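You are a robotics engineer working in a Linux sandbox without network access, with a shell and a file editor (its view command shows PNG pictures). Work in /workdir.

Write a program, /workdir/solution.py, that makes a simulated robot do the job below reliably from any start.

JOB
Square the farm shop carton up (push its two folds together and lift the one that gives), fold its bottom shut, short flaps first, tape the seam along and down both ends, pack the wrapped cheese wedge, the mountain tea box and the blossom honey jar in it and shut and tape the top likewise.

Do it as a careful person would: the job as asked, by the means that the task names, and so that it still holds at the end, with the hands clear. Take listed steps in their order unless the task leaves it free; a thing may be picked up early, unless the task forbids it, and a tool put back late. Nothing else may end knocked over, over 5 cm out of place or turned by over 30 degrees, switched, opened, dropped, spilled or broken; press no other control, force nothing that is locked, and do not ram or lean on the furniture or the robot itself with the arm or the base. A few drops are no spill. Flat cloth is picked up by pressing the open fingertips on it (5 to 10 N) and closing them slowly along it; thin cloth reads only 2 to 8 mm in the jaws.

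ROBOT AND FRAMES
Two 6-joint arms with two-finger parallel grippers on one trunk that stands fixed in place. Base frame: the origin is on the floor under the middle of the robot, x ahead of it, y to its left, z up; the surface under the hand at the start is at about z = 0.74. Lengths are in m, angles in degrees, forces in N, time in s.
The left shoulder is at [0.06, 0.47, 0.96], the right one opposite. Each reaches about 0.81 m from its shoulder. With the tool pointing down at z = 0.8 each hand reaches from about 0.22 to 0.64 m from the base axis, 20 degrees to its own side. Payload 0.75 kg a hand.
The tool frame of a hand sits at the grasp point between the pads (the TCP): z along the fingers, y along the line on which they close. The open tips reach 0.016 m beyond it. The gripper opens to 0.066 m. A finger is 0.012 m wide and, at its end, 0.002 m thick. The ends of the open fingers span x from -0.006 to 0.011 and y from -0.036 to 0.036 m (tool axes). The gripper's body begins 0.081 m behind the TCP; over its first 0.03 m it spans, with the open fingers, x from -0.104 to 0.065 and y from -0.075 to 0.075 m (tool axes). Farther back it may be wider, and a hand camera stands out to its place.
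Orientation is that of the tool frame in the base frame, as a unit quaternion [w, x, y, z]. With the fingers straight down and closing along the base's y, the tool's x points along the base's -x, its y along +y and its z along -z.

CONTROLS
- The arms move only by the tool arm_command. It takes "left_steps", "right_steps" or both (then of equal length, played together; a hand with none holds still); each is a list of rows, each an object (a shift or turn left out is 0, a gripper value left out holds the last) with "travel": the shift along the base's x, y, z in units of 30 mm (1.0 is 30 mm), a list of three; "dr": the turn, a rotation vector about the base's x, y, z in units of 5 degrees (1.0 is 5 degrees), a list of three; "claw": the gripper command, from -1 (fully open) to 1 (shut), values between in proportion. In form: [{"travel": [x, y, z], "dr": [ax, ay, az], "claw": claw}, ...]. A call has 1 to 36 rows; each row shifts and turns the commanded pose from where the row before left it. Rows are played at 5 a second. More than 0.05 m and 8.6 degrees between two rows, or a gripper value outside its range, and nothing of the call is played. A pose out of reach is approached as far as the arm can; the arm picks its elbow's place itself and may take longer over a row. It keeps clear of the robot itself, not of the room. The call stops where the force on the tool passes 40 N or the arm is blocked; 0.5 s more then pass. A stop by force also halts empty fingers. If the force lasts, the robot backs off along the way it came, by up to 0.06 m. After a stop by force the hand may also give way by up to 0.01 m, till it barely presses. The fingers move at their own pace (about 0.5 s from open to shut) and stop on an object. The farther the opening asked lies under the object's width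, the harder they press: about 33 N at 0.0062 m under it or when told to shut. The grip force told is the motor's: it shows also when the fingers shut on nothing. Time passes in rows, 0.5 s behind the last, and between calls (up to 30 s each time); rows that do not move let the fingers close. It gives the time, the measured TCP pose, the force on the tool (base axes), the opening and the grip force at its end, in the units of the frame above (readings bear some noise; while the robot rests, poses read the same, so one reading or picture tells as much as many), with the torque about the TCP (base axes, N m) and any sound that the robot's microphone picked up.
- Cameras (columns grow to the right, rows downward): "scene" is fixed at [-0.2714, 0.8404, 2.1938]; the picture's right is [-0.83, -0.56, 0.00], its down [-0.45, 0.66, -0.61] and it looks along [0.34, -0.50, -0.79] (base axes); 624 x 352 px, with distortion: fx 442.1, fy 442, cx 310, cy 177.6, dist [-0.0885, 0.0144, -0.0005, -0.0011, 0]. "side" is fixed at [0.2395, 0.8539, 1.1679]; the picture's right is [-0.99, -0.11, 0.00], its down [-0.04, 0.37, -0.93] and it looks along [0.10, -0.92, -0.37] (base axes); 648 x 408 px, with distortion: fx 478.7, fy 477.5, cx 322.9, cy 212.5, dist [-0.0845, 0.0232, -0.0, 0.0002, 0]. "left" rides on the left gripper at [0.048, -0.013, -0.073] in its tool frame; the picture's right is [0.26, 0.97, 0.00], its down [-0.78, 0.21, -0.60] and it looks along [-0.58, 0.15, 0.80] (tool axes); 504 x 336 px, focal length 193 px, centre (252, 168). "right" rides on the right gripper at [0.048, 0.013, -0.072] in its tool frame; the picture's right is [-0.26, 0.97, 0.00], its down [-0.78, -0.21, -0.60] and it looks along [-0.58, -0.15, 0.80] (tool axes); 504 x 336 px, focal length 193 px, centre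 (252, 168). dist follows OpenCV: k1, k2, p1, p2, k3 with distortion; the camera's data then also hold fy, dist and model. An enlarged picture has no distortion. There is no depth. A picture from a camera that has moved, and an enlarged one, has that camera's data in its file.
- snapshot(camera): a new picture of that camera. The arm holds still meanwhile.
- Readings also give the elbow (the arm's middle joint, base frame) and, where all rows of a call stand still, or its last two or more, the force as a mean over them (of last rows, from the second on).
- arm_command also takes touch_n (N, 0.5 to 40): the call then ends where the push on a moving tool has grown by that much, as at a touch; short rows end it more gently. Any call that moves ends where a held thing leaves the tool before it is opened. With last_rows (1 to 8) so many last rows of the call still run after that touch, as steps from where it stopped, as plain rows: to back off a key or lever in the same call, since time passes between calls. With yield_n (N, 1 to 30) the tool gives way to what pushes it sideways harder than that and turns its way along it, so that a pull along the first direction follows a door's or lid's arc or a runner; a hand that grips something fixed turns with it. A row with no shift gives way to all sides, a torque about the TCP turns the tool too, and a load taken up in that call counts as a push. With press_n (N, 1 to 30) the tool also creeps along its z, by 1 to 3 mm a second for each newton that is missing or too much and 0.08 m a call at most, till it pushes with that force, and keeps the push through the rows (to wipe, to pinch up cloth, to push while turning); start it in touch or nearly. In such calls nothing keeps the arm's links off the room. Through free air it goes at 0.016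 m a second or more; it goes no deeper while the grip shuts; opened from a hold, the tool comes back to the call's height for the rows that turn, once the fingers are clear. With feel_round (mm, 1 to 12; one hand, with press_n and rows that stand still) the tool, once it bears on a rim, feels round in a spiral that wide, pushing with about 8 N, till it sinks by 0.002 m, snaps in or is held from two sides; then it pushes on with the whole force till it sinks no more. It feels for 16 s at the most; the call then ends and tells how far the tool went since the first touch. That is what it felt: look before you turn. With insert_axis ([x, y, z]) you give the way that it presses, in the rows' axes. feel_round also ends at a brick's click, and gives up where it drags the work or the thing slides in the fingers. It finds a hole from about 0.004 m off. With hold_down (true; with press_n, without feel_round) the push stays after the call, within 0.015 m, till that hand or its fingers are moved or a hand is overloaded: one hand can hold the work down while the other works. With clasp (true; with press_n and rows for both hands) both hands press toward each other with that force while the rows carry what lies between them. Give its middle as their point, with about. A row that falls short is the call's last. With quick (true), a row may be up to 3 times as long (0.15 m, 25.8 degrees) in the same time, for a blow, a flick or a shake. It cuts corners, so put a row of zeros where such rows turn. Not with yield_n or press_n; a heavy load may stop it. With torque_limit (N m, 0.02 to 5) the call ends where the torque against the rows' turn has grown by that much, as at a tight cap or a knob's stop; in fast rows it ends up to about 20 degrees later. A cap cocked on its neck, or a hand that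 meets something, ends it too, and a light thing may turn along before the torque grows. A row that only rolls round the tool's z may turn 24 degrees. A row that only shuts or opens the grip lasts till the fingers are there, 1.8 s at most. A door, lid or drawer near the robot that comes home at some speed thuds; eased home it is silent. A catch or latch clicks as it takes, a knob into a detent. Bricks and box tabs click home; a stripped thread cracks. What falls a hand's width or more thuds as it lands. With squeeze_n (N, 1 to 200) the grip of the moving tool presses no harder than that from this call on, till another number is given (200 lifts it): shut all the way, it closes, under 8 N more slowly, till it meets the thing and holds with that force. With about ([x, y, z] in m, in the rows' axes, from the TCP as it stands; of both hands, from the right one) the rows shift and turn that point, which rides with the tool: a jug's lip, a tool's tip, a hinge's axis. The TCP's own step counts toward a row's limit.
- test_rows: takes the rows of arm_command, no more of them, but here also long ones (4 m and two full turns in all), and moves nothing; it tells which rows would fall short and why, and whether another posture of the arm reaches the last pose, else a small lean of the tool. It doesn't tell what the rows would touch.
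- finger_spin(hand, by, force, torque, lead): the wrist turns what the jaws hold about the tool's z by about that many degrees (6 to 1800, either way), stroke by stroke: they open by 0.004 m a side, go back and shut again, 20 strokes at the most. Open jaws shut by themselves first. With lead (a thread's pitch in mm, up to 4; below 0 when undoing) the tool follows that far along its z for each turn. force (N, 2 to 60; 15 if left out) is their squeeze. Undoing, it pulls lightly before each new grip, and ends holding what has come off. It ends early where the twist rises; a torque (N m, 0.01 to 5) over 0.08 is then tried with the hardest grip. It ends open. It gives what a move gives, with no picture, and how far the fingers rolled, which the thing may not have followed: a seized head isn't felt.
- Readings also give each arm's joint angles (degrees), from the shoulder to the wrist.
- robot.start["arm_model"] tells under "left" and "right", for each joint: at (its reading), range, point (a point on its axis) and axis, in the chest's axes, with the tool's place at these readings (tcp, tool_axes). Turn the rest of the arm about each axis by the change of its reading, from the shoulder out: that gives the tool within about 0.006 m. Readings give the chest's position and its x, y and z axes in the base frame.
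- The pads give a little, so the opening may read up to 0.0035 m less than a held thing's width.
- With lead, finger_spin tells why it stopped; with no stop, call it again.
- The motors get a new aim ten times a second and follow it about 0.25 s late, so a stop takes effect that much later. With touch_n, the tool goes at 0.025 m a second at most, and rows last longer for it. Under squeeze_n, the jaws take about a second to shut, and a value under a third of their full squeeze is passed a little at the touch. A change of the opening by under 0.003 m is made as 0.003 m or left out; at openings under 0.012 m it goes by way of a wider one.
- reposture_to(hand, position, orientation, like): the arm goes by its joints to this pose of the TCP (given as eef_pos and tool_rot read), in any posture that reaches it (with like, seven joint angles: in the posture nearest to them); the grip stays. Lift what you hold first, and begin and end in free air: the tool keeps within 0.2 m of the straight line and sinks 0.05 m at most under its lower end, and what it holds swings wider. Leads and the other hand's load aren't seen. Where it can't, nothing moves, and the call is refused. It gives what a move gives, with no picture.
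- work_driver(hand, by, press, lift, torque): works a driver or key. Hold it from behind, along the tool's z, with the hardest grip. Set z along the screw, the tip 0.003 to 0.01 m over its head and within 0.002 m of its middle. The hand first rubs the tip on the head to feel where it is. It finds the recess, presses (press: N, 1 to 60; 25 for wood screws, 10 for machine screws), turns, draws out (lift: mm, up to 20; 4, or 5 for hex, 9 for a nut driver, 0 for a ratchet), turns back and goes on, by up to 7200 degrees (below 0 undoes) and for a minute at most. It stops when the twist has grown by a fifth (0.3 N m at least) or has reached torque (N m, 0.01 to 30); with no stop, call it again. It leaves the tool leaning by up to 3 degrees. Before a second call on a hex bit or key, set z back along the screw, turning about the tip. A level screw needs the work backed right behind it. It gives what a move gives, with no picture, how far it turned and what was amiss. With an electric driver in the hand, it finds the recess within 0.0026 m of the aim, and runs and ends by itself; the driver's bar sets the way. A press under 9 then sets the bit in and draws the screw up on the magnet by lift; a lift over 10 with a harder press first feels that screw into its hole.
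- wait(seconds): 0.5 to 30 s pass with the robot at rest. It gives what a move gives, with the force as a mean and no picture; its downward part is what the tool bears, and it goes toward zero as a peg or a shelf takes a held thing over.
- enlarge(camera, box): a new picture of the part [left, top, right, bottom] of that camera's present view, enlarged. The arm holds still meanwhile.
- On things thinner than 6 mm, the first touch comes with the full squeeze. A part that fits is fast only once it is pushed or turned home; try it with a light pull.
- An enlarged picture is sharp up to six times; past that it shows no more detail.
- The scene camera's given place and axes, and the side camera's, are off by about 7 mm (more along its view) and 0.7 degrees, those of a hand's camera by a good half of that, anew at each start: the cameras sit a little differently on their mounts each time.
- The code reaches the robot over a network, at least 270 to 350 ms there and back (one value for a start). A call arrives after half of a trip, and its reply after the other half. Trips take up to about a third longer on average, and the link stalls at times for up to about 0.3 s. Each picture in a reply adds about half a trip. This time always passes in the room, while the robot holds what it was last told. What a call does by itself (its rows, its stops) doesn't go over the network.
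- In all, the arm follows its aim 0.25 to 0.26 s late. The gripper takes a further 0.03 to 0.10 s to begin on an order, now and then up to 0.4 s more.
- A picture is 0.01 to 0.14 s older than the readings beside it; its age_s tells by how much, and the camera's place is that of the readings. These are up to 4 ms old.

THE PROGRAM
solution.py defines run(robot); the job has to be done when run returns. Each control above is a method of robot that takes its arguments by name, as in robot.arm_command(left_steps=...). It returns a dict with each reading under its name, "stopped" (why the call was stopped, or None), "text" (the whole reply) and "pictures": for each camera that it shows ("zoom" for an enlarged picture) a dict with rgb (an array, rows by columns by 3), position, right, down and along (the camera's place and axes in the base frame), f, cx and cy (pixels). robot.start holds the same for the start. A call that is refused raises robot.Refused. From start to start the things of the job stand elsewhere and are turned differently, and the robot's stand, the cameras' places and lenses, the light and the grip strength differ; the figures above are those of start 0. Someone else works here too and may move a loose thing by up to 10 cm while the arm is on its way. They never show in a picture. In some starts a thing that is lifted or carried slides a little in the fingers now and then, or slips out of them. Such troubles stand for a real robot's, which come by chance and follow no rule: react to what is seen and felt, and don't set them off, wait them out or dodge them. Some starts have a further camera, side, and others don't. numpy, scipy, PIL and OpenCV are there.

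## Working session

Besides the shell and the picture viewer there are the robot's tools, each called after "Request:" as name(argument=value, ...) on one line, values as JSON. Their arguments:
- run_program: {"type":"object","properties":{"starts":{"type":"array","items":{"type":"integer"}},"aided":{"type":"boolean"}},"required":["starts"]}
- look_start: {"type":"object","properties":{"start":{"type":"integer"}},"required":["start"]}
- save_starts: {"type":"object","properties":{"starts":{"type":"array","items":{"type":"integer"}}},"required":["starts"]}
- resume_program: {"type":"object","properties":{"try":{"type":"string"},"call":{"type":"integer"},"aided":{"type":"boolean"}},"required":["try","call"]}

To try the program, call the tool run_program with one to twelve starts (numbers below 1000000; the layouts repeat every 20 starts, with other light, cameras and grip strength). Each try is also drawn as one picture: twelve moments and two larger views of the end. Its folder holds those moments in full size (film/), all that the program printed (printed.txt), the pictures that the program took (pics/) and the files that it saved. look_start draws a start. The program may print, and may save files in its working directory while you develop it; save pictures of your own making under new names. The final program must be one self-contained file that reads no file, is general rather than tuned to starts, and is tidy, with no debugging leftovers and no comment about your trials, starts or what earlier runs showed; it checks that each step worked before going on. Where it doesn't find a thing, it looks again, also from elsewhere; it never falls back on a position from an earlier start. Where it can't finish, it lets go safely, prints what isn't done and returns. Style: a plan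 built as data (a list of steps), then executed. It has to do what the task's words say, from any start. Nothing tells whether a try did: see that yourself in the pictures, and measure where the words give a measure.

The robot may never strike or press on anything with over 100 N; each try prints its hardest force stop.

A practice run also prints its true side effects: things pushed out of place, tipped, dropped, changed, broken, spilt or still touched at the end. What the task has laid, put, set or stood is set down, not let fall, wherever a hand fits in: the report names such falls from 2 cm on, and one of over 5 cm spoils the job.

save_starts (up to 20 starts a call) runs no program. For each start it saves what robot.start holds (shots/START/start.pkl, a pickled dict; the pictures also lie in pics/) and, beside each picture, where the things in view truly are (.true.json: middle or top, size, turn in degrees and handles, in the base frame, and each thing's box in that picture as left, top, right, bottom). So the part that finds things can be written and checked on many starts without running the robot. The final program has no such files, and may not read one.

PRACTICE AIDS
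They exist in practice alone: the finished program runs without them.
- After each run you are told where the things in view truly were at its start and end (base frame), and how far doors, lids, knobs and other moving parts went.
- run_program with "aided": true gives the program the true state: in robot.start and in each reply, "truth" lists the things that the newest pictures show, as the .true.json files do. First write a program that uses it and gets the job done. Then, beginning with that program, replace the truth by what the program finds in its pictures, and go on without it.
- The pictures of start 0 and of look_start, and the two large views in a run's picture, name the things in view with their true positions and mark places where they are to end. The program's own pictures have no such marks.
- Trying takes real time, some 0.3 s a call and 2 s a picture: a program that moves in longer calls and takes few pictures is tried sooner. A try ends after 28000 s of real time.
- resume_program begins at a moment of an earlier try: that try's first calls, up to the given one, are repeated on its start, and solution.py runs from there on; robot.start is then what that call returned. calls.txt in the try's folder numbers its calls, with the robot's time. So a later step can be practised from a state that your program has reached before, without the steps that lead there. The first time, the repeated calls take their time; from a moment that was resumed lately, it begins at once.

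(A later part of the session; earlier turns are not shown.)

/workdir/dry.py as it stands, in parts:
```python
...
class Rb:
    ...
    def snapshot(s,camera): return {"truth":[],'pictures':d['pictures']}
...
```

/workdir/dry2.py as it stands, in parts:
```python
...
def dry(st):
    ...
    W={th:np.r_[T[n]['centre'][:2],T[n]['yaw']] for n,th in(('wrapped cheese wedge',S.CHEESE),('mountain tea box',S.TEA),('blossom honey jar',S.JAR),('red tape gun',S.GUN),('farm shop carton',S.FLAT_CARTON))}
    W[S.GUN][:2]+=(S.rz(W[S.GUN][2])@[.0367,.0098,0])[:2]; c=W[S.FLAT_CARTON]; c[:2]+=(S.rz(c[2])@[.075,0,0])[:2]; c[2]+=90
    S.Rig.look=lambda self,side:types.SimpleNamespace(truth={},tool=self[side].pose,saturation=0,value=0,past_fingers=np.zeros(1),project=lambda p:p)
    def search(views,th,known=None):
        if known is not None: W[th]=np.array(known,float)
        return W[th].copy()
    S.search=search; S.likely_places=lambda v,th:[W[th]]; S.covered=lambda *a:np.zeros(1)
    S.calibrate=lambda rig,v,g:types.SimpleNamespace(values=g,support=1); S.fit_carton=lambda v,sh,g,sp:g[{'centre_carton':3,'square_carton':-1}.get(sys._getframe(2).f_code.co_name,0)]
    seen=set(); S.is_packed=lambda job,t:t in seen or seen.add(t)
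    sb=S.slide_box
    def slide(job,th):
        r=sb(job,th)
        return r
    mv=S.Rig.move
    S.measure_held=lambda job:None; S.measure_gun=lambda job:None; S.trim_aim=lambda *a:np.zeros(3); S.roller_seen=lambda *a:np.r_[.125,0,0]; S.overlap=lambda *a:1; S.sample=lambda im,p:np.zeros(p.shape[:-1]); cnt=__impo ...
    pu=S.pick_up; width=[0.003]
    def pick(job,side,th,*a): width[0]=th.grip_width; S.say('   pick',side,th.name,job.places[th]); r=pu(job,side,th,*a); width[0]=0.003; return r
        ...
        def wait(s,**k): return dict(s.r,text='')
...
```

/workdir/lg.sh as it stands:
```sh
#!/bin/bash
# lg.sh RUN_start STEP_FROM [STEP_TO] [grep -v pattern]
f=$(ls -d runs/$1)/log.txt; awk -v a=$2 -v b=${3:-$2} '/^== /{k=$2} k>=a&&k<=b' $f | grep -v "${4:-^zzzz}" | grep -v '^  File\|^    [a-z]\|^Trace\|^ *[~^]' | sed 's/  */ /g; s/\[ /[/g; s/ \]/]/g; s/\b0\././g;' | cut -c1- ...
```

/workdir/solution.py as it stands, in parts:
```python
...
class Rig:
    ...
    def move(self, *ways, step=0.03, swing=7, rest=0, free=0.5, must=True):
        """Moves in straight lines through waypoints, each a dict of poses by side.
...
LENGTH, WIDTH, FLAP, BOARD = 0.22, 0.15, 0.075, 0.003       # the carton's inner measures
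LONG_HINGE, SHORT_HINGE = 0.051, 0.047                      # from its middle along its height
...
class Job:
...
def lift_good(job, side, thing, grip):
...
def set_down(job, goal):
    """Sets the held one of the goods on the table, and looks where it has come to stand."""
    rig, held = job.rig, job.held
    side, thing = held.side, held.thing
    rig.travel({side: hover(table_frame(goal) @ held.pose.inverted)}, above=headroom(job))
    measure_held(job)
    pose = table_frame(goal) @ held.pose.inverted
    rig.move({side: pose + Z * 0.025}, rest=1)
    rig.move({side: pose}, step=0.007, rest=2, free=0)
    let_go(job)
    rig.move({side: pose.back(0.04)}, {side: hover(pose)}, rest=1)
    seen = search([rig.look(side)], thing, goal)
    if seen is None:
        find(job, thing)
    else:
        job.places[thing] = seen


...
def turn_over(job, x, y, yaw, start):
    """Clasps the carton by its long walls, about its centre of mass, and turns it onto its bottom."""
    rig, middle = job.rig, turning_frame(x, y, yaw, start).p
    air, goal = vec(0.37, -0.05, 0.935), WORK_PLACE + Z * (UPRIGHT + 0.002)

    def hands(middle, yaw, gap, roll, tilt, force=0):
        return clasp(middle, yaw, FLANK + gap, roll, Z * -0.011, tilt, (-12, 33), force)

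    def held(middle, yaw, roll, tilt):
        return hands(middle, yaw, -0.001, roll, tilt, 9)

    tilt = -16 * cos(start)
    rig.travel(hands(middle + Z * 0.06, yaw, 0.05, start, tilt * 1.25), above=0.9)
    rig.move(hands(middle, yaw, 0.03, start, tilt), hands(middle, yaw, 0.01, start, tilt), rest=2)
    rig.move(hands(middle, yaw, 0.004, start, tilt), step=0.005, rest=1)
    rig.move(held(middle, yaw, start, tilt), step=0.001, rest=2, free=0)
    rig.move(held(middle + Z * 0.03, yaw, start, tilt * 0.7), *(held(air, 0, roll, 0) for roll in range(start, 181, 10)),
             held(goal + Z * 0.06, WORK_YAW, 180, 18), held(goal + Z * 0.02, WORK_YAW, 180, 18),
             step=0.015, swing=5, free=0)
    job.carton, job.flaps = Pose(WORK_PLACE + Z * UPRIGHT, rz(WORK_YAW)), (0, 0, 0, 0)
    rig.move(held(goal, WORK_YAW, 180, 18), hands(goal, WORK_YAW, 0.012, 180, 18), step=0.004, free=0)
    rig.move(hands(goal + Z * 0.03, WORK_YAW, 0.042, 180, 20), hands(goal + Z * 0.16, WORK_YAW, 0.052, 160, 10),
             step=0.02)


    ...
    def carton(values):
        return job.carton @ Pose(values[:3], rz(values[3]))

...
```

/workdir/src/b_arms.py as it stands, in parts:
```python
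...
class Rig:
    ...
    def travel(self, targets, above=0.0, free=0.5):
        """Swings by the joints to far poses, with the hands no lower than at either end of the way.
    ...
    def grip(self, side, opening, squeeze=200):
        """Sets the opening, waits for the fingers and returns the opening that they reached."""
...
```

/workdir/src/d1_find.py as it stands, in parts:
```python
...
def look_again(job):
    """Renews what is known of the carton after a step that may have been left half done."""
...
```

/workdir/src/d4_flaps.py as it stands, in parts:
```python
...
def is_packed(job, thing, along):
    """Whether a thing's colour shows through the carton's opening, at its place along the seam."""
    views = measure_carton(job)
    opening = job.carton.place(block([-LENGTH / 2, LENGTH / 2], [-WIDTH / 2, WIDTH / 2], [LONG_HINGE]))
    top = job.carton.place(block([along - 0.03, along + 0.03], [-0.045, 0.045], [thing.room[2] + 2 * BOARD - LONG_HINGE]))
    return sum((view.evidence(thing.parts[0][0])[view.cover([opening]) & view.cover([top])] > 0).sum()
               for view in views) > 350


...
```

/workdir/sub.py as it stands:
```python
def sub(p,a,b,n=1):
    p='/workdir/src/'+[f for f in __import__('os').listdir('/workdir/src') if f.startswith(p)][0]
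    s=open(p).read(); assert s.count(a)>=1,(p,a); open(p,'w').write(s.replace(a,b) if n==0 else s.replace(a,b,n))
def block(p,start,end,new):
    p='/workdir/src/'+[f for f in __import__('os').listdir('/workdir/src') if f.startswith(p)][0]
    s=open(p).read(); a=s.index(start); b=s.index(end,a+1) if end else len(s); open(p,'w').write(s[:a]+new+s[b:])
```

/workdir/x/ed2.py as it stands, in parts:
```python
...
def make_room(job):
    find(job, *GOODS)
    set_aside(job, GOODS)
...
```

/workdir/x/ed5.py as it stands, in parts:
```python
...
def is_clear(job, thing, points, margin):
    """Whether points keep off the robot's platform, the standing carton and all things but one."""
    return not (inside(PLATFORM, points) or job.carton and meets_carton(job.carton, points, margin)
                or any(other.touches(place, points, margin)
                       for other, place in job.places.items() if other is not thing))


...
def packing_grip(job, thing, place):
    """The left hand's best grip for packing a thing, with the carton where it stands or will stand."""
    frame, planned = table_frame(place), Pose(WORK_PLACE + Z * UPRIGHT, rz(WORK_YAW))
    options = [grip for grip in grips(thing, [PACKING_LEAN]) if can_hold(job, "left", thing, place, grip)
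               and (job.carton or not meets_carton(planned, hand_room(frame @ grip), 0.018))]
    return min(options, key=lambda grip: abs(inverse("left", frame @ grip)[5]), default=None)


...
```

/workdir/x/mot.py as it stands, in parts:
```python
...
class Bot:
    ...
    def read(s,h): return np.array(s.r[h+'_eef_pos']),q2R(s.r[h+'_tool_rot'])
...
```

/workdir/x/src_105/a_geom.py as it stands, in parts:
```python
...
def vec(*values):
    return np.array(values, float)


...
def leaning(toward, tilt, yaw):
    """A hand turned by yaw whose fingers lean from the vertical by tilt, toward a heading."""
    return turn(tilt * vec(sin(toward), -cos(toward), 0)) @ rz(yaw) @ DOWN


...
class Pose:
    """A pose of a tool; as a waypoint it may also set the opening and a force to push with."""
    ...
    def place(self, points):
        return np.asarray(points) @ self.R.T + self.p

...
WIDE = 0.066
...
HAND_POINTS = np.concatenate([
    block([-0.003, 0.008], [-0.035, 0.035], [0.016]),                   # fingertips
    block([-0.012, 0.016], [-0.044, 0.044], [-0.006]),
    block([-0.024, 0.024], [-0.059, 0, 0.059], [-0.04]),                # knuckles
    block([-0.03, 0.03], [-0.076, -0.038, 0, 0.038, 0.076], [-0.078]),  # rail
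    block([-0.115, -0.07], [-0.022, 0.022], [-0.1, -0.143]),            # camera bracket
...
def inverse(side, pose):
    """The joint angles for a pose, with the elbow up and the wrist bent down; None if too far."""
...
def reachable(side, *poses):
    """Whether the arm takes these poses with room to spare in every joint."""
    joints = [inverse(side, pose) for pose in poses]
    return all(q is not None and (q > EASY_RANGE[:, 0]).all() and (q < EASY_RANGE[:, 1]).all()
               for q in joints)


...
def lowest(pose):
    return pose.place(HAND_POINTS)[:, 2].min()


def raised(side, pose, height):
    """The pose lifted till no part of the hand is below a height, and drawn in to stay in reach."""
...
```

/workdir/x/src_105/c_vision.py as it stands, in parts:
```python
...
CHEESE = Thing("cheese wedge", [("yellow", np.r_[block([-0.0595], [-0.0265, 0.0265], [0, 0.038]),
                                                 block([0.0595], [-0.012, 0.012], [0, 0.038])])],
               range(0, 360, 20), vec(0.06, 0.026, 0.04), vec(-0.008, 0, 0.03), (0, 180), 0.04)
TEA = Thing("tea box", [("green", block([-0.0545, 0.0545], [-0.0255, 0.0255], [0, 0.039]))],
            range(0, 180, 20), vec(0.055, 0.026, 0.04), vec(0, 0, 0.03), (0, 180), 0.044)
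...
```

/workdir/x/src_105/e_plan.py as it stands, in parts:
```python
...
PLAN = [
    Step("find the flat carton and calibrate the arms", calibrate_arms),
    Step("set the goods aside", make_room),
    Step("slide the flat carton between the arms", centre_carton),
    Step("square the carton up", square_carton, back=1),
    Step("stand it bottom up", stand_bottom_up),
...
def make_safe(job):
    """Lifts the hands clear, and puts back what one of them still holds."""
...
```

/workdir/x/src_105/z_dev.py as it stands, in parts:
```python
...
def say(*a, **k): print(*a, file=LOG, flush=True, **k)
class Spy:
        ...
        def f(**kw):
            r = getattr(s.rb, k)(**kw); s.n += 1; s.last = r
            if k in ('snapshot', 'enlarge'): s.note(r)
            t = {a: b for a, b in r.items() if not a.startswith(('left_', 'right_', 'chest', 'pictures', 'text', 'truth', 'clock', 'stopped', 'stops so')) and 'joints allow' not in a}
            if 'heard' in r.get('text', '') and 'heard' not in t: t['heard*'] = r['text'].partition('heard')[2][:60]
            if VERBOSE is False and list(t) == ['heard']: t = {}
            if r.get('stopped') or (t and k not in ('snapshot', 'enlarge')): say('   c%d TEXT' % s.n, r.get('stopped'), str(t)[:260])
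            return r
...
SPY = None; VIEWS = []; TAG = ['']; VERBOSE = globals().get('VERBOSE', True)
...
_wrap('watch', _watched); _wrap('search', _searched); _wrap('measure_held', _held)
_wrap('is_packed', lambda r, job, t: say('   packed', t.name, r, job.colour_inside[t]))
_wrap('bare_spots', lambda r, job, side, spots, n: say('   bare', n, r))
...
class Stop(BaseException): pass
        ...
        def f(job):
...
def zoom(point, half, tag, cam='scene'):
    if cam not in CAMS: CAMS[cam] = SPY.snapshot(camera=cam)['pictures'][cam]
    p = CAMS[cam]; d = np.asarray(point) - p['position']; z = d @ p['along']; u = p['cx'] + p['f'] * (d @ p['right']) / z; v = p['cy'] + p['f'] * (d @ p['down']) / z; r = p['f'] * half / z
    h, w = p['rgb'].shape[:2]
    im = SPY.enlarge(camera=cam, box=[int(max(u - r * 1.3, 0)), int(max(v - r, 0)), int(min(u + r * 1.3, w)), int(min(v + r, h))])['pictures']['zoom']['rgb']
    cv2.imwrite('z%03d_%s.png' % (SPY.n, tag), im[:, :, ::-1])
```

```bash
cd /workdir && sed -i "s/lambda r, job, t: say('   packed', t.name, r, job.colour_inside\[t\])/lambda r, job, t, a: say('   packed', t.name, r)/" src/z_dev.py && sed -i 's/S.is_packed=lambda job,t:t in seen/S.is_packed=lambda job,t,a:t in seen/' dry2.py && python3 build.py && python3 dry2.py 0 11 17 | grep -v "^The carton is\|^calls\|^Not done\|^Could\|gap 0.02" | tail -5; cat > x/p4.py <<'E'
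def _t(job):
    rig=job.rig; rng=np.random.default_rng(int(abs(job.lying[0])*1e5))
    def tr(th,tag=''):
        SPY.snapshot(camera='scene'); t=[t for k,t in SPY.fresh.items() if th.name in k]; t=t and t[0]; say('   GOOD c%d'%SPY.n,th.name,tag,t and (t['centre'],t['yaw'],t['tilt'])); t and zoom(t['centre'],.12,'good')
    for k,th in enumerate((CHEESE,TEA)):
        try:
            say('#### drop',k); grip=packing_grip(job,th,job.places[th]); lift_good(job,'left',th,grip)
            for _ in range(999):
                y=rng.uniform(-150,30); p=Pose(vec(rng.uniform(.33,.47),rng.uniform(.08,.2),.83),leaning(y+rng.choice([-90,90]),58,y))
                q=inverse('left',p)
                if reachable('left',p,raised('left',p,.95)) and 30<q[4]<95 and abs(q[3])<70 and abs(q[5])<120 and lowest(p)>.76 and is_clear(job,th,p.place(HAND_POINTS),.01): break
            rig.travel({'left':p},above=.9); rig.grip('left',WIDE); rig.wait(2); rig['left'].opening=0; tr(th,'dropped')
            make_safe(job); look_again(job); make_room(job); tr(th,'back')
        except Exception as e:
            say('FAILED c%d'%SPY.n,repr(e),[f.name + ':%d' % f.lineno for f in traceback.extract_tb(e.__traceback__)][1:6]); tr(th,'end'); break
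    raise Stop
PLAN[2].action=_t
E
python3 build.py x/p4.py
```

```text
0 cpu 9 clock 1355
11 cpu 8 clock 1340
17 cpu 9 clock 1410
   == 1 set the goods asi slid tea box right 35 [-0.069 -0.04   0.   ]
```

Request:
run_program(starts=[0,5,12], aided=true)

```text
start 0: the program ran to its end; ended at 363 s after 140 calls; force stops 0; side effects: parcel cheese was dropped, not set down; wrapped cheese wedge was let fall 7 cm into its place; picture: runs/106_start0/film.png
truly, at the start (base frame, m): farm shop carton middle [0.41, -0.09, 0.742], turned -112.0 degrees; wrapped cheese wedge middle [0.308, 0.318, 0.76], turned -118.0 degrees; farm shop carton inside top [0.369, -0.073, 0.818], turned -112.0 degrees; mountain tea box middle [0.448, 0.152, 0.76], turned 60.0 degrees; blossom honey jar middle [0.26, 0.132, 0.771], turned -87.0 degrees; farm shop carton back bottom flap middle [0.272, -0.195, 0.751], turned to 0.0 degrees (shut 90.0, open 0.0); farm shop carton front bottom flap middle [0.328, -0.056, 0.742], turned to 0.0 degrees (shut 90.0, open 0.0); farm shop carton back wall middle [0.354, -0.229, 0.751], turned to 178.0 degrees (shut 90.0, open 0.0); farm shop carton left bottom flap middle [0.345, -0.025, 0.748], turned to 0.0 degrees (shut 90.0, open 0.0); farm shop carton left wall middle [0.423, -0.057, 0.748], turned to 2.0 degrees (shut 90.0, open 0.0); farm shop carton back top flap middle [0.436, -0.262, 0.751], turned to 0.0 degrees (shut 90.0, open 0.0); farm shop carton front top flap middle [0.493, -0.123, 0.742], turned to 0.0 degrees (shut 90.0, open 0.0); farm shop carton left top flap middle [0.502, -0.089, 0.748], turned to 0.0 degrees (shut 90.0, open 0.0); leaflet middle [0.66, -0.177, 0.873], turned -91.0 degrees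; red tape gun middle [0.365, -0.506, 0.769], turned 28.0 degrees
truly, at the end (base frame, m): farm shop carton middle [0.41, -0.09, 0.742], turned -112.0 degrees; wrapped cheese wedge middle [0.556, 0.256, 0.76], turned 4.0 degrees; farm shop carton inside top [0.369, -0.073, 0.818], turned -112.0 degrees; mountain tea box middle [0.584, 0.166, 0.76], turned 0.0 degrees; blossom honey jar middle [0.259, 0.224, 0.771], turned -89.0 degrees; farm shop carton left wall middle [0.423, -0.057, 0.748], turned to 2.0 degrees (shut 90.0, open 0.0); farm shop carton left bottom flap middle [0.345, -0.025, 0.748], turned to 0.0 degrees (shut 90.0, open 0.0); farm shop carton left top flap middle [0.502, -0.089, 0.748], turned to 0.0 degrees (shut 90.0, open 0.0); farm shop carton back wall middle [0.354, -0.229, 0.751], turned to 178.0 degrees (shut 90.0, open 0.0); farm shop carton back bottom flap middle [0.272, -0.195, 0.751], turned to 0.0 degrees (shut 90.0, open 0.0); farm shop carton front bottom flap middle [0.328, -0.056, 0.742], turned to 0.0 degrees (shut 90.0, open 0.0); farm shop carton front top flap middle [0.493, -0.123, 0.742], turned to 0.0 degrees (shut 90.0, open 0.0); farm shop carton back top flap middle [0.436, -0.262, 0.751], turned to 0.0 degrees (shut 90.0, open 0.0)
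truly, parts that move: farm shop carton back bottom flap turns from 90 (shut) to 0 (open) degrees: 0 at the start, 0 to 0 on the way, 0 at the end; farm shop carton front bottom flap turns from 90 (shut) to 0 (open) degrees: 0 at the start, 0 to 0 on the way, 0 at the end; farm shop carton back wall turns from 90 (shut) to 0 (open) degrees: 178 at the start, 178 to 178 on the way, 178 at the end; farm shop carton left bottom flap turns from 90 (shut) to 0 (open) degrees: 0 at the start, 0 to 0 on the way, 0 at the end; farm shop carton left wall turns from 90 (shut) to 0 (open) degrees: 2 at the start, 2 to 2 on the way, 2 at the end; farm shop carton back top flap turns from 90 (shut) to 0 (open) degrees: 0 at the start, 0 to 0 on the way, 0 at the end; farm shop carton front top flap turns from 90 (shut) to 0 (open) degrees: 0 at the start, 0 to 0 on the way, 0 at the end; farm shop carton left top flap turns from 90 (shut) to 0 (open) degrees: 0 at the start, 0 to 0 on the way, 0 at the end
Could not set the goods aside: an arm was stopped on its way.
calls 140

start 5: the program ran to its end; ended at 431 s after 179 calls; force stops 0; side effects: parcel tea was dropped, not set down; mountain tea box was let fall 6 cm into its place; picture: runs/106_start5/film.png
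truly, at the start (base frame, m): farm shop carton middle [0.309, -0.172, 0.742], turned -93.0 degrees; wrapped cheese wedge middle [0.353, 0.135, 0.76], turned 111.0 degrees; farm shop carton inside top [0.265, -0.169, 0.818], turned -93.0 degrees; mountain tea box middle [0.5, 0.139, 0.76], turned -84.0 degrees; blossom honey jar middle [0.383, -0.007, 0.771], turned 144.0 degrees; farm shop carton left wall middle [0.311, -0.137, 0.748], turned to 2.0 degrees (shut 90.0, open 0.0); farm shop carton left bottom flap middle [0.227, -0.132, 0.748], turned to 0.0 degrees (shut 90.0, open 0.0); farm shop carton front bottom flap middle [0.221, -0.167, 0.742], turned to 0.0 degrees (shut 90.0, open 0.0); farm shop carton left top flap middle [0.396, -0.142, 0.748], turned to 0.0 degrees (shut 90.0, open 0.0); farm shop carton front top flap middle [0.398, -0.177, 0.742], turned to 0.0 degrees (shut 90.0, open 0.0); farm shop carton back wall middle [0.3, -0.322, 0.751], turned to 178.0 degrees (shut 90.0, open 0.0); farm shop carton back bottom flap middle [0.212, -0.316, 0.751], turned to 0.0 degrees (shut 90.0, open 0.0); farm shop carton back top flap middle [0.389, -0.327, 0.751], turned to 0.0 degrees (shut 90.0, open 0.0)
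truly, at the end (base frame, m): wrapped cheese wedge middle [0.565, 0.26, 0.76], turned 0.0 degrees; farm shop carton inside top [0.265, -0.169, 0.818], turned -93.0 degrees; mountain tea box middle [0.553, 0.17, 0.76], turned 5.0 degrees; blossom honey jar middle [0.245, 0.218, 0.771], turned 147.0 degrees; farm shop carton left top flap middle [0.396, -0.142, 0.748], turned to 0.0 degrees (shut 90.0, open 0.0); farm shop carton front top flap middle [0.398, -0.177, 0.742], turned to 0.0 degrees (shut 90.0, open 0.0); farm shop carton left wall middle [0.311, -0.137, 0.748], turned to 2.0 degrees (shut 90.0, open 0.0); farm shop carton left bottom flap middle [0.227, -0.132, 0.748], turned to 0.0 degrees (shut 90.0, open 0.0); farm shop carton back wall middle [0.3, -0.322, 0.751], turned to 178.0 degrees (shut 90.0, open 0.0); farm shop carton front bottom flap middle [0.221, -0.167, 0.742], turned to 0.0 degrees (shut 90.0, open 0.0); farm shop carton back top flap middle [0.389, -0.327, 0.751], turned to 0.0 degrees (shut 90.0, open 0.0); farm shop carton back bottom flap middle [0.212, -0.316, 0.751], turned to 0.0 degrees (shut 90.0, open 0.0)
truly, parts that move: farm shop carton left wall turns from 90 (shut) to 0 (open) degrees: 2 at the start, 2 to 2 on the way, 2 at the end; farm shop carton left bottom flap turns from 90 (shut) to 0 (open) degrees: 0 at the start, 0 to 0 on the way, 0 at the end; farm shop carton front bottom flap turns from 90 (shut) to 0 (open) degrees: 0 at the start, 0 to 0 on the way, 0 at the end; farm shop carton left top flap turns from 90 (shut) to 0 (open) degrees: 0 at the start, 0 to 0 on the way, 0 at the end; farm shop carton front top flap turns from 90 (shut) to 0 (open) degrees: 0 at the start, 0 to 0 on the way, 0 at the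 end; farm shop carton back wall turns from 90 (shut) to 0 (open) degrees: 178 at the start, 178 to 178 on the way, 178 at the end; farm shop carton back bottom flap turns from 90 (shut) to 0 (open) degrees: 0 at the start, 0 to 0 on the way, 0 at the end; farm shop carton back top flap turns from 90 (shut) to 0 (open) degrees: 0 at the start, 0 to 0 on the way, 0 at the end
Could not set the goods aside: an arm was stopped on its way.
Could not clear the hands and look again: the cheese wedge is not in the hand as it should be.
calls 179

start 12: the program ran to its end; ended at 347 s after 138 calls; force stops 0; side effects: parcel tea was dropped, not set down; mountain tea box was let fall 7 cm into its place; picture: runs/106_start12/film.png
truly, at the start (base frame, m): farm shop carton middle [0.326, -0.155, 0.742], turned -70.0 degrees; wrapped cheese wedge middle [0.578, 0.137, 0.76], turned -60.0 degrees; farm shop carton inside top [0.284, -0.17, 0.818], turned -70.0 degrees; mountain tea box middle [0.461, 0.072, 0.76], turned -114.0 degrees; blossom honey jar middle [0.291, 0.072, 0.771], turned 18.0 degrees; farm shop carton left top flap middle [0.393, -0.092, 0.748], turned to 0.0 degrees (shut 90.0, open 0.0); farm shop carton back wall middle [0.377, -0.295, 0.751], turned to 178.0 degrees (shut 90.0, open 0.0); farm shop carton left wall middle [0.313, -0.122, 0.748], turned to 2.0 degrees (shut 90.0, open 0.0); farm shop carton back bottom flap middle [0.294, -0.326, 0.751], turned to 0.0 degrees (shut 90.0, open 0.0); farm shop carton back top flap middle [0.461, -0.264, 0.751], turned to 0.0 degrees (shut 90.0, open 0.0); farm shop carton right wall middle [0.39, -0.328, 0.744], turned to 2.0 degrees (shut 90.0, open 0.0); farm shop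 carton front bottom flap middle [0.242, -0.185, 0.742], turned to 0.0 degrees (shut 90.0, open 0.0); farm shop carton front top flap middle [0.409, -0.124, 0.742], turned to 0.0 degrees (shut 90.0, open 0.0); farm shop carton left bottom flap middle [0.234, -0.151, 0.748], turned to 0.0 degrees (shut 90.0, open 0.0); farm shop carton right bottom flap middle [0.31, -0.358, 0.744], turned to -0.0 degrees (shut 90.0, open 0.0); farm shop carton right top flap middle [0.469, -0.299, 0.744], turned to -0.0 degrees (shut 90.0, open 0.0)
truly, at the end (base frame, m): farm shop carton middle [0.326, -0.155, 0.742], turned -70.0 degrees; wrapped cheese wedge middle [0.57, 0.166, 0.76], turned 0.0 degrees; farm shop carton inside top [0.284, -0.17, 0.818], turned -70.0 degrees; mountain tea box middle [0.573, 0.273, 0.76], turned 178.0 degrees; blossom honey jar middle [0.247, 0.225, 0.771], turned 19.0 degrees; farm shop carton left wall middle [0.313, -0.122, 0.748], turned to 2.0 degrees (shut 90.0, open 0.0); farm shop carton left bottom flap middle [0.234, -0.151, 0.748], turned to 0.0 degrees (shut 90.0, open 0.0); farm shop carton back wall middle [0.377, -0.295, 0.751], turned to 178.0 degrees (shut 90.0, open 0.0); farm shop carton front bottom flap middle [0.242, -0.185, 0.742], turned to 0.0 degrees (shut 90.0, open 0.0); farm shop carton left top flap middle [0.393, -0.092, 0.748], turned to 0.0 degrees (shut 90.0, open 0.0); farm shop carton front top flap middle [0.409, -0.124, 0.742], turned to 0.0 degrees (shut 90.0, open 0.0); farm shop carton back bottom flap middle [0.294, -0.326, 0.751], turned to 0.0 degrees (shut 90.0, open 0.0); farm shop carton back top flap middle [0.461, -0.264, 0.751], turned to 0.0 degrees (shut 90.0, open 0.0); farm shop carton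 right wall middle [0.39, -0.328, 0.744], turned to 2.0 degrees (shut 90.0, open 0.0); leaflet middle [0.628, -0.187, 0.873], turned -90.0 degrees; farm shop carton right bottom flap middle [0.31, -0.358, 0.744], turned to -0.0 degrees (shut 90.0, open 0.0)
truly, parts that move: farm shop carton left top flap turns from 90 (shut) to 0 (open) degrees: 0 at the start, 0 to 0 on the way, 0 at the end; farm shop carton back wall turns from 90 (shut) to 0 (open) degrees: 178 at the start, 178 to 178 on the way, 178 at the end; farm shop carton left wall turns from 90 (shut) to 0 (open) degrees: 2 at the start, 2 to 2 on the way, 2 at the end; farm shop carton back bottom flap turns from 90 (shut) to 0 (open) degrees: 0 at the start, 0 to 0 on the way, 0 at the end; farm shop carton back top flap turns from 90 (shut) to 0 (open) degrees: 0 at the start, 0 to 0 on the way, 0 at the end; farm shop carton right wall turns from 90 (shut) to 0 (open) degrees: 2 at the start, 2 to 2 on the way, 2 at the end; farm shop carton front bottom flap turns from 90 (shut) to 0 (open) degrees: 0 at the start, 0 to 0 on the way, 0 at the end; farm shop carton front top flap turns from 90 (shut) to 0 (open) degrees: 0 at the start, 0 to 0 on the way, 0 at the end
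calls 138
```

```bash
cd /workdir; for s in 0 5 12; do echo == $s; grep -h "GOOD\|FAILED\|####\|TEXT" runs/106_start$s/log.txt | cut -c1-200; done; W=130 ./lg.sh 106_start5 1 1 | grep -B8 -A22 "held thing left"
```

```text
== 0
   c96 TEXT stopped in row 3 (left hand): the held thing left the tool; the commanded pose is now the measured one {}
   FAILED c96 an arm was stopped on its way ['make_room:1305', 'set_aside:1296', 'lift_good:1198']
#### drop 0
   c137 TEXT stopped in row 7 (left hand): the held thing left the tool; the commanded pose is now the measured one {}
FAILED c137 Failed('an arm was stopped on its way') ['lift_good:1198', '_logged_move:2337', 'move:404']
   GOOD c138 cheese wedge end ([0.556, 0.256, 0.76], 4.0, 0)
== 5
   c58 TEXT stopped in row 7 (left hand): the held thing left the tool; the commanded pose is now the measured one {'heard': 'thud'}
   FAILED c58 an arm was stopped on its way ['make_room:1305', 'set_aside:1296', 'lift_good:1198']
   FAILED in make_safe c63 Failed('the cheese wedge is not in the hand as it should be') ['make_safe:2268', 'set_down:1207', 'g:2387', 'measure_held:1188']
#### drop 0
   GOOD c134 cheese wedge dropped ([0.431, 0.169, 0.76], -25.0, 0)
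   GOOD c168 cheese wedge back ([0.565, 0.26, 0.76], 0.0, 0)
#### drop 1
   c177 TEXT stopped in row 7 (left hand): the held thing left the tool; the commanded pose is now the measured one {}
FAILED c177 Failed('an arm was stopped on its way') ['lift_good:1198', '_logged_move:2337', 'move:404']
   GOOD c178 tea box end ([0.553, 0.17, 0.76], 5.0, 0)
== 12
#### drop 0
   GOOD c93 cheese wedge dropped ([0.435, 0.106, 0.76], -51.0, 0)
   GOOD c127 cheese wedge back ([0.57, 0.166, 0.76], 0.0, 0)
#### drop 1
   c136 TEXT stopped in row 7 (left hand): the held thing left the tool; the commanded pose is now the measured one {}
FAILED c136 Failed('an arm was stopped on its way') ['lift_good:1198', '_logged_move:2337', 'move:404']
   GOOD c137 tea box end ([0.573, 0.273, 0.76], 178.0, 0)
 c49 l [.384 .052 .992] e [-.2 .2 -.4] [-. -.6 -.2] F [-10 10 -3] w .066 q [-45 32 57 -18 88 -75]
 search c50 honey jar [.389 -.008 -.411] true ([.383, -.007, .771], 144.0, 0)
 c51 l [.359 .128 .891] e [-.2 .9 -4.] [1.2 .1 .2] F [8 -8 -2] w .066 q [-49 24 88 0 70 -161]
 search c52 cheese wedge [.358 .136 110.866] true ([.353, .135, .76], 111.0, 0)
 c53 l [.358 .129 .83] e [-2.7 .6 .3] [.2 -.2 -.3] F [1 -2 4] w .066 q [-48 29 93 -1 59 -161]
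 search c54 cheese wedge [.358 .136 110.895] true ([.353, .135, .76], 111.0, 0)
 c55 l [.359 .127 .802] e [-1.4 -1.5 1.6] [-. -.4 -.3] F [1 -2 3] w .066 q [-48 32 94 -1 55 -161]
 c56 l [.36 .13 .77] e [-1. 1.3 -.5] [.2 -. .1] F [0 -1 3] w .066 q [-48 36 94 -1 51 -161]
 c58 TEXT stopped in row 7 (left hand): the held thing left the tool; the commanded pose is now the measured one {'heard': 'thud'}
 c58 l [.364 .127 .896] e [. . .] [. . .] F [-1 0 -1] w .0216 q [-48 24 87 -1 70 -161]
 FAILED c58 an arm was stopped on its way ['make_room:1305', 'set_aside:1296', 'lift_good:1198']
 -> make_safe c58
 c60 l [.366 .125 1.009] e [2.5 -2. 2.9] [-.4 -.3 .2] F [2 -2 -4] w .0 q [-48 20 72 -1 89 -161]
 c60 r [.303 -.417 1.167] e [1.7 -.3 -3.2] [.1 .4 -.] F [-6 1 -8] w .066 q [11 -18 88 1 110 2]
 c61 r [.301 -.42 1.061] e [1.3 -.2 .6] [-. -.2 .1] F [7 1 4] w .066 q [11 -22 112 -1 91 -4]
 c62 l [.363 .129 .903] e [2. .6 7.7] [-.6 -.6 -.1] F [1 0 3] w .0 q [-48 23 88 -1 70 -160]
 FAILED in make_safe c63 Failed('the cheese wedge is not in the hand as it should be') ['make_safe:2268', 'set_down:1207', 'g:2387
 -> make_safe c63
 c67 l [.361 .126 1.002] e [.7 -2.5 -2.6] [.1 .1 -.2] F [1 -2 -5] w .0658 q [-48 20 74 -1 88 -160]
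 c67 r [.3 -.422 1.169] e [.2 -1.6 -.6] [-.1 .1 .2] F [-5 -2 -8] w .066 q [11 -18 87 -1 112 -4]
 c68 l [.301 .416 1.061] e [.6 -3.8 .7] [.2 1.8 -.3] F [6 -1 4] w .0658 q [-12 -20 110 -1 93 -3]
 c68 r [.3 -.42 1.062] e [.4 -.5 2.] [. -.1 .3] F [7 1 5] w .066 q [11 -22 111 -1 91 -4]
 -> look_again c68
 c69 l [.33 .127 1.156] e [.1 -1.7 .5] [1.3 .6 -.4] F [-7 6 -8] w .0658 q [-47 9 61 -10 98 10]
 c69 r [.33 -.189 1.155] e [-.3 .4 -1.] [.1 .5 .3] F [-6 -6 -8] w .066 q [40 -1 75 11 94 -23]
 TRUE c71 [.305 -.247 .747] hd 86.6 Zz .00 th 2 
 carton [.311 -.245 -2.923 1.537] support [.94]
== 1 set the goods aside (call 71)
 c72 l [.354 .301 1.071] e [.5 1.1 .5] [-.3 .5 .3] F [8 -4 3] w .0658 q [-21 -7 97 -15 88 9]
 search c73 cheese wedge [.36 .119 94.772] true ([.356, .119, .76], 94.0, 0)
 search c73 tea box [.503 .14 -84.061] true ([.5, .139, .76], -84.0, 0)
```

```bash
cd /workdir && cat > x/e71.py <<'E'
from sub import *
sub('e','''    rig, held = job.rig, job.held
    if held and''','''    rig, held = job.rig, job.held
    rig.wait(1)                 # fingers that have lost their load are still closing
    if held and''')
E
PYTHONPATH=. python3 x/e71.py; python3 build.py final; awk 'length>120{print FILENAME": "FNR": "length}' src/[a-e]*.py; wc solution.py; python3 - <<'E'
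import re,ast
s=open('/workdir/solution.py').read(); t=ast.parse(s)
names=set()
for n in ast.walk(t):
    if isinstance(n,(ast.FunctionDef,ast.ClassDef)): names.add(n.name)
    if isinstance(n,ast.Name) and isinstance(n.ctx,ast.Store): names.add(n.id)
    if isinstance(n,ast.alias): names.add(n.asname or n.name)
    if isinstance(n,ast.arg): names.add(n.arg)
    if isinstance(n,ast.Attribute) and isinstance(n.ctx,ast.Store): names.add(n.attr)
print([n for n in names if len(re.findall(r'\b'+n+r'\b',s))<2])
print(re.findall(r'.*(?:truth|open\(|print\(|start \d|TODO).*',s))
E
python3 -m pyflakes solution.py 2>&1 | head; grep -n "^$" -c solution.py; cat build.py | head -30
```

```text
src/d3_carton.py: 222: 121
src/d4_flaps.py: 147: 122
  2314  14091 112676 solution.py
['__add__', '__getitem__', 'run', '__matmul__']
['    def footprint(self, place):', '    carried = (hover(pose) @ grip.inverted).place(thing.footprint(np.zeros(3)) - Z * TABLE)', '    x, y, _ = thing.footprint(place).T', '        if not (is_clear(job, thing, thing.footprint(goal), 0.028) and can_hold(job, side, thing, goal, grip)):', '            swept = np.concatenate([thing.footprint(place + shift * k / 4) for k in range(1, 5)])', '                            if is_clear(job, LYING_JAR, kind.footprint(goal), 0.028)', '            print(f"Could not clear the hands and look again: {failure}.")', '            print(f"Could not {step.name}: {failure}.")', '            print("Not done: " + "; ".join(step.name for step in PLAN[number:]) + ".")', '    print("The carton is packed and taped.")']
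python3.13: No module named pyflakes
427
"""python3 build.py [final] [extra files...] [@RUN:STEP]"""
import sys,glob,pickle
args=sys.argv[1:]
src=''.join(open(f).read() for f in sorted(glob.glob('src/[a-e]*_*.py'))).rstrip()+'\n'
if 'final' not in args:
    for a in args:
        if a[0]=='@':
            r,k=a[1:].split(':'); d=glob.glob(f'runs/{r}*')[0]; h=pickle.load(open(d+'/state.pkl','rb')); k=int(k)
            src+='RESUME=%r\n'%((k,)+h[k],); print('resume',d.split('/')[1],'call',h[k][0])
        elif '=' in a: src+=a+'\n'
    src+=open('src/z_dev.py').read()
    for a in args:
        if a.endswith('.py'): src+='\n'+open(a).read()
open('solution.py','w').write(src)
```

```bash
cd /workdir && cat > x/e72.py <<'E'
from sub import *
sub('d3','''    rig.move(held(middle + Z * 0.03, yaw, start, tilt * 0.7), *(held(air, 0, roll, 0) for roll in range(start, 181, 10)),
''','''    rig.move(held(middle + Z * 0.03, yaw, start, tilt * 0.7),
             *(held(air, 0, roll, 0) for roll in range(start, 181, 10)),
''')
sub('d4','''    top = job.carton.place(block([along - 0.03, along + 0.03], [-0.045, 0.045], [thing.room[2] + 2 * BOARD - LONG_HINGE]))
''','''    height = thing.room[2] + 2 * BOARD - LONG_HINGE
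    top = job.carton.place(block([along - 0.03, along + 0.03], [-0.045, 0.045], [height]))
''')
E
PYTHONPATH=. python3 x/e72.py; python3 build.py; python3 dry2.py 3 11 | grep -v "^The carton is\|^calls\|^Not done\|^Could\|gap 0.02" | tail -5; python3 build.py final; rm -rf x/src_107; cp -r src x/src_107; cp solution.py x/final_107.py; md5sum solution.py
```

```text
3 cpu 10 clock 1436
   == 1 set the goods asi slid tea box left 35 [-0.069 -0.04   0.   ]
11 cpu 9 clock 1340
f7fc7730f2192275ffd938bad638eb82  solution.py
```

Request:
run_program(starts=[100,101,102,103,104,105,106,107,108,109,110,111])

```text
start 100: the program ran to its end; ended at 1494 s after 576 calls; force stops 0; side effects: none; picture: runs/107_start100/film.png
truly, at the start (base frame, m): farm shop carton middle [0.41, -0.089, 0.742], turned -112.0 degrees; wrapped cheese wedge middle [0.308, 0.318, 0.76], turned -118.0 degrees; farm shop carton inside top [0.369, -0.073, 0.818], turned -112.0 degrees; mountain tea box middle [0.448, 0.152, 0.76], turned 60.0 degrees; blossom honey jar middle [0.26, 0.132, 0.771], turned -87.0 degrees; farm shop carton front bottom flap middle [0.328, -0.056, 0.742], turned to 0.0 degrees (shut 90.0, open 0.0); farm shop carton left bottom flap middle [0.345, -0.025, 0.748], turned to 0.0 degrees (shut 90.0, open 0.0); farm shop carton back bottom flap middle [0.272, -0.195, 0.751], turned to 0.0 degrees (shut 90.0, open 0.0); farm shop carton left wall middle [0.423, -0.057, 0.748], turned to 2.0 degrees (shut 90.0, open 0.0); farm shop carton right bottom flap middle [0.262, -0.229, 0.744], turned to -0.0 degrees (shut 90.0, open 0.0); farm shop carton back wall middle [0.354, -0.228, 0.751], turned to 178.0 degrees (shut 90.0, open 0.0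); farm shop carton right wall middle [0.341, -0.261, 0.744], turned to 2.0 degrees (shut 90.0, open 0.0); farm shop carton left top flap middle [0.502, -0.089, 0.748], turned to 0.0 degrees (shut 90.0, open 0.0); farm shop carton front top flap middle [0.493, -0.123, 0.742], turned to 0.0 degrees (shut 90.0, open 0.0); farm shop carton back top flap middle [0.436, -0.262, 0.751], turned to 0.0 degrees (shut 90.0, open 0.0); farm shop carton right top flap middle [0.42, -0.293, 0.744], turned to -0.0 degrees (shut 90.0, open 0.0)
truly, at the end (base frame, m): farm shop carton middle [0.366, -0.082, 0.792], turned 164.0 degrees; wrapped cheese wedge middle [0.447, -0.032, 0.767], turned -104.0 degrees; farm shop carton inside top [0.387, -0.008, 0.748], turned 164.0 degrees; mountain tea box middle [0.318, 0.008, 0.767], turned -105.0 degrees; blossom honey jar middle [0.388, -0.013, 0.775], turned -107.0 degrees; red tape gun middle [0.368, -0.508, 0.769], turned 27.0 degrees; farm shop carton front top flap middle [0.377, -0.045, 0.843], turned to 90.3 degrees (shut 90.0, open 0.0)
truly, parts that move: farm shop carton front bottom flap turns from 90 (shut) to 0 (open) degrees: 0 at the start, -0.9 to 90.4 on the way, 90 at the end; farm shop carton left bottom flap turns from 90 (shut) to 0 (open) degrees: 0 at the start, 0 to 152.1 on the way, 89.7 at the end; farm shop carton back bottom flap turns from 90 (shut) to 0 (open) degrees: 0 at the start, 0 to 90.4 on the way, 90 at the end; farm shop carton left wall turns from 90 (shut) to 0 (open) degrees: 2 at the start, 2 to 135 on the way, 92.4 at the end; farm shop carton right bottom flap turns from 90 (shut) to 0 (open) degrees: -0 at the start, -0 to 153.8 on the way, 89.7 at the end; farm shop carton back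 wall turns from 90 (shut) to 0 (open) degrees: 178 at the start, 45 to 178 on the way, 87.6 at the end; farm shop carton right wall turns from 90 (shut) to 0 (open) degrees: 2 at the start, 2 to 135 on the way, 92.4 at the end; farm shop carton left top flap turns from 90 (shut) to 0 (open) degrees: 0 at the start, 0 to 131.9 on the way, 90 at the end
The carton is packed and taped.

start 101: the program ran to its end; ended at 1722 s after 670 calls; force stops 1, the hardest at 40 N; side effects: none; picture: runs/107_start101/film.png
truly, at the start (base frame, m): wrapped cheese wedge middle [0.312, 0.008, 0.76], turned -160.0 degrees; farm shop carton inside top [0.302, -0.307, 0.818], turned -94.0 degrees; mountain tea box middle [0.404, -0.127, 0.76], turned 22.0 degrees; blossom honey jar middle [0.57, -0.028, 0.771], turned 46.0 degrees; farm shop carton back wall middle [0.335, -0.46, 0.751], turned to 178.0 degrees (shut 90.0, open 0.0); farm shop carton back bottom flap middle [0.247, -0.454, 0.751], turned to 0.0 degrees (shut 90.0, open 0.0); farm shop carton right bottom flap middle [0.248, -0.489, 0.744], turned to -0.0 degrees (shut 90.0, open 0.0); farm shop carton right wall middle [0.333, -0.495, 0.744], turned to 2.0 degrees (shut 90.0, open 0.0); farm shop carton front bottom flap middle [0.258, -0.304, 0.742], turned to 0.0 degrees (shut 90.0, open 0.0); farm shop carton left bottom flap middle [0.264, -0.269, 0.748], turned to 0.0 degrees (shut 90.0, open 0.0); farm shop carton left wall middle [0.349, -0.276, 0.748], turned to 2.0 degrees (shut 90.0, open 0.0); farm shop carton back top flap middle [0.424, -0.467, 0.751], turned to 0.0 degrees (shut 90.0, open 0.0); farm shop carton right top flap middle [0.417, -0.502, 0.744], turned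 to -0.0 degrees (shut 90.0, open 0.0); farm shop carton front top flap middle [0.435, -0.317, 0.742], turned to 0.0 degrees (shut 90.0, open 0.0); farm shop carton left top flap middle [0.434, -0.282, 0.748], turned to 0.0 degrees (shut 90.0, open 0.0); red tape gun middle [0.44, -0.674, 0.769], turned -5.0 degrees
truly, at the end (base frame, m): farm shop carton middle [0.341, -0.072, 0.792], turned 162.0 degrees; wrapped cheese wedge middle [0.42, -0.027, 0.767], turned -111.0 degrees; farm shop carton inside top [0.364, 0.001, 0.748], turned 162.0 degrees; mountain tea box middle [0.301, 0.019, 0.767], turned -107.0 degrees; blossom honey jar middle [0.364, -0.002, 0.775], turned 60.0 degrees; red tape gun middle [0.445, -0.674, 0.769], turned -7.0 degrees; farm shop carton front top flap middle [0.352, -0.036, 0.843], turned to 90.3 degrees (shut 90.0, open 0.0)
truly, parts that move: farm shop carton back wall turns from 90 (shut) to 0 (open) degrees: 178 at the start, 45 to 178 on the way, 87.9 at the end; farm shop carton back bottom flap turns from 90 (shut) to 0 (open) degrees: 0 at the start, 0 to 90.4 on the way, 90 at the end; farm shop carton right bottom flap turns from 90 (shut) to 0 (open) degrees: -0 at the start, -0 to 152.2 on the way, 89.7 at the end; farm shop carton right wall turns from 90 (shut) to 0 (open) degrees: 2 at the start, 2 to 135 on the way, 92.1 at the end; farm shop carton front bottom flap turns from 90 (shut) to 0 (open) degrees: 0 at the start, -1.1 to 90.4 on the way, 90 at the end; farm shop carton left bottom flap turns from 90 (shut) to 0 (open) degrees: 0 at the start, 0 to 152 on the way, 89.7 at the end; farm shop carton left wall turns from 90 (shut) to 0 (open) degrees: 2 at the start, 2 to 135 on the way, 92.1 at the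 end; farm shop carton back top flap turns from 90 (shut) to 0 (open) degrees: 0 at the start, -69 to 90.3 on the way, 90.3 at the end
Could not set the goods aside: an arm was stopped on its way.
The carton is packed and taped.

start 102: the program ran to its end; ended at 2856 s after 1071 calls; force stops 3, the hardest at 40 N; side effects: none; picture: runs/107_start102/film.png
truly, at the start (base frame, m): farm shop carton middle [0.465, -0.086, 0.742], turned -98.0 degrees; wrapped cheese wedge middle [0.246, 0.128, 0.76], turned 143.0 degrees; farm shop carton inside top [0.421, -0.08, 0.818], turned -98.0 degrees; mountain tea box middle [0.388, 0.207, 0.76], turned -94.0 degrees; blossom honey jar middle [0.464, 0.077, 0.771], turned 82.0 degrees; farm shop carton left bottom flap middle [0.385, -0.039, 0.748], turned to 0.0 degrees (shut 90.0, open 0.0); farm shop carton front bottom flap middle [0.377, -0.074, 0.742], turned to 0.0 degrees (shut 90.0, open 0.0); farm shop carton back bottom flap middle [0.357, -0.222, 0.751], turned to 0.0 degrees (shut 90.0, open 0.0); farm shop carton left wall middle [0.469, -0.051, 0.748], turned to 2.0 degrees (shut 90.0, open 0.0); farm shop carton right bottom flap middle [0.356, -0.257, 0.744], turned to -0.0 degrees (shut 90.0, open 0.0); farm shop carton back wall middle [0.445, -0.234, 0.751], turned to 178.0 degrees (shut 90.0, open 0.0); farm shop carton left top flap middle [0.554, -0.062, 0.748], turned to 0.0 degrees (shut 90.0, open 0.0); farm shop carton right wall middle [0.44, -0.269, 0.744], turned to 2.0 degrees (shut 90.0, open 0.0); farm shop carton front top flap middle [0.553, -0.097, 0.742], turned to 0.0 degrees (shut 90.0, open 0.0); farm shop carton back top flap middle [0.533, -0.246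, 0.751], turned to 0.0 degrees (shut 90.0, open 0.0)
truly, at the end (base frame, m): farm shop carton middle [0.352, -0.072, 0.792], turned 162.0 degrees; wrapped cheese wedge middle [0.433, -0.028, 0.767], turned -104.0 degrees; farm shop carton inside top [0.376, 0.001, 0.748], turned 162.0 degrees; mountain tea box middle [0.313, 0.021, 0.767], turned 72.0 degrees; blossom honey jar middle [0.375, -0.002, 0.775], turned 61.0 degrees; red tape gun middle [0.391, -0.515, 0.769], turned 17.0 degrees
truly, parts that move: farm shop carton left bottom flap turns from 90 (shut) to 0 (open) degrees: 0 at the start, 0 to 157.6 on the way, 89.7 at the end; farm shop carton front bottom flap turns from 90 (shut) to 0 (open) degrees: 0 at the start, -0.9 to 90.6 on the way, 90 at the end; farm shop carton back bottom flap turns from 90 (shut) to 0 (open) degrees: 0 at the start, 0 to 90.5 on the way, 90 at the end; farm shop carton left wall turns from 90 (shut) to 0 (open) degrees: 2 at the start, 2 to 135 on the way, 92 at the end; farm shop carton right bottom flap turns from 90 (shut) to 0 (open) degrees: -0 at the start, -0 to 160.4 on the way, 89.7 at the end; farm shop carton back wall turns from 90 (shut) to 0 (open) degrees: 178 at the start, 45 to 178 on the way, 88 at the end; farm shop carton left top flap turns from 90 (shut) to 0 (open) degrees: 0 at the start, 0 to 131.9 on the way, 90 at the end; farm shop carton right wall turns from 90 (shut) to 0 (open) degrees: 2 at the start, 2 to 135 on the way, 92 at the end
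Could not take the tape gun: the tape gun could not be picked up.
Could not take the tape gun: an arm was stopped on its way.
Could not clear the hands and look again: the tape gun could not be picked up.
The carton is packed and taped.

start 103: the program ran to its end; ended at 2453 s after 951 calls; force stops 1, the hardest at 40 N; side effects: none; picture: runs/107_start103/film.png
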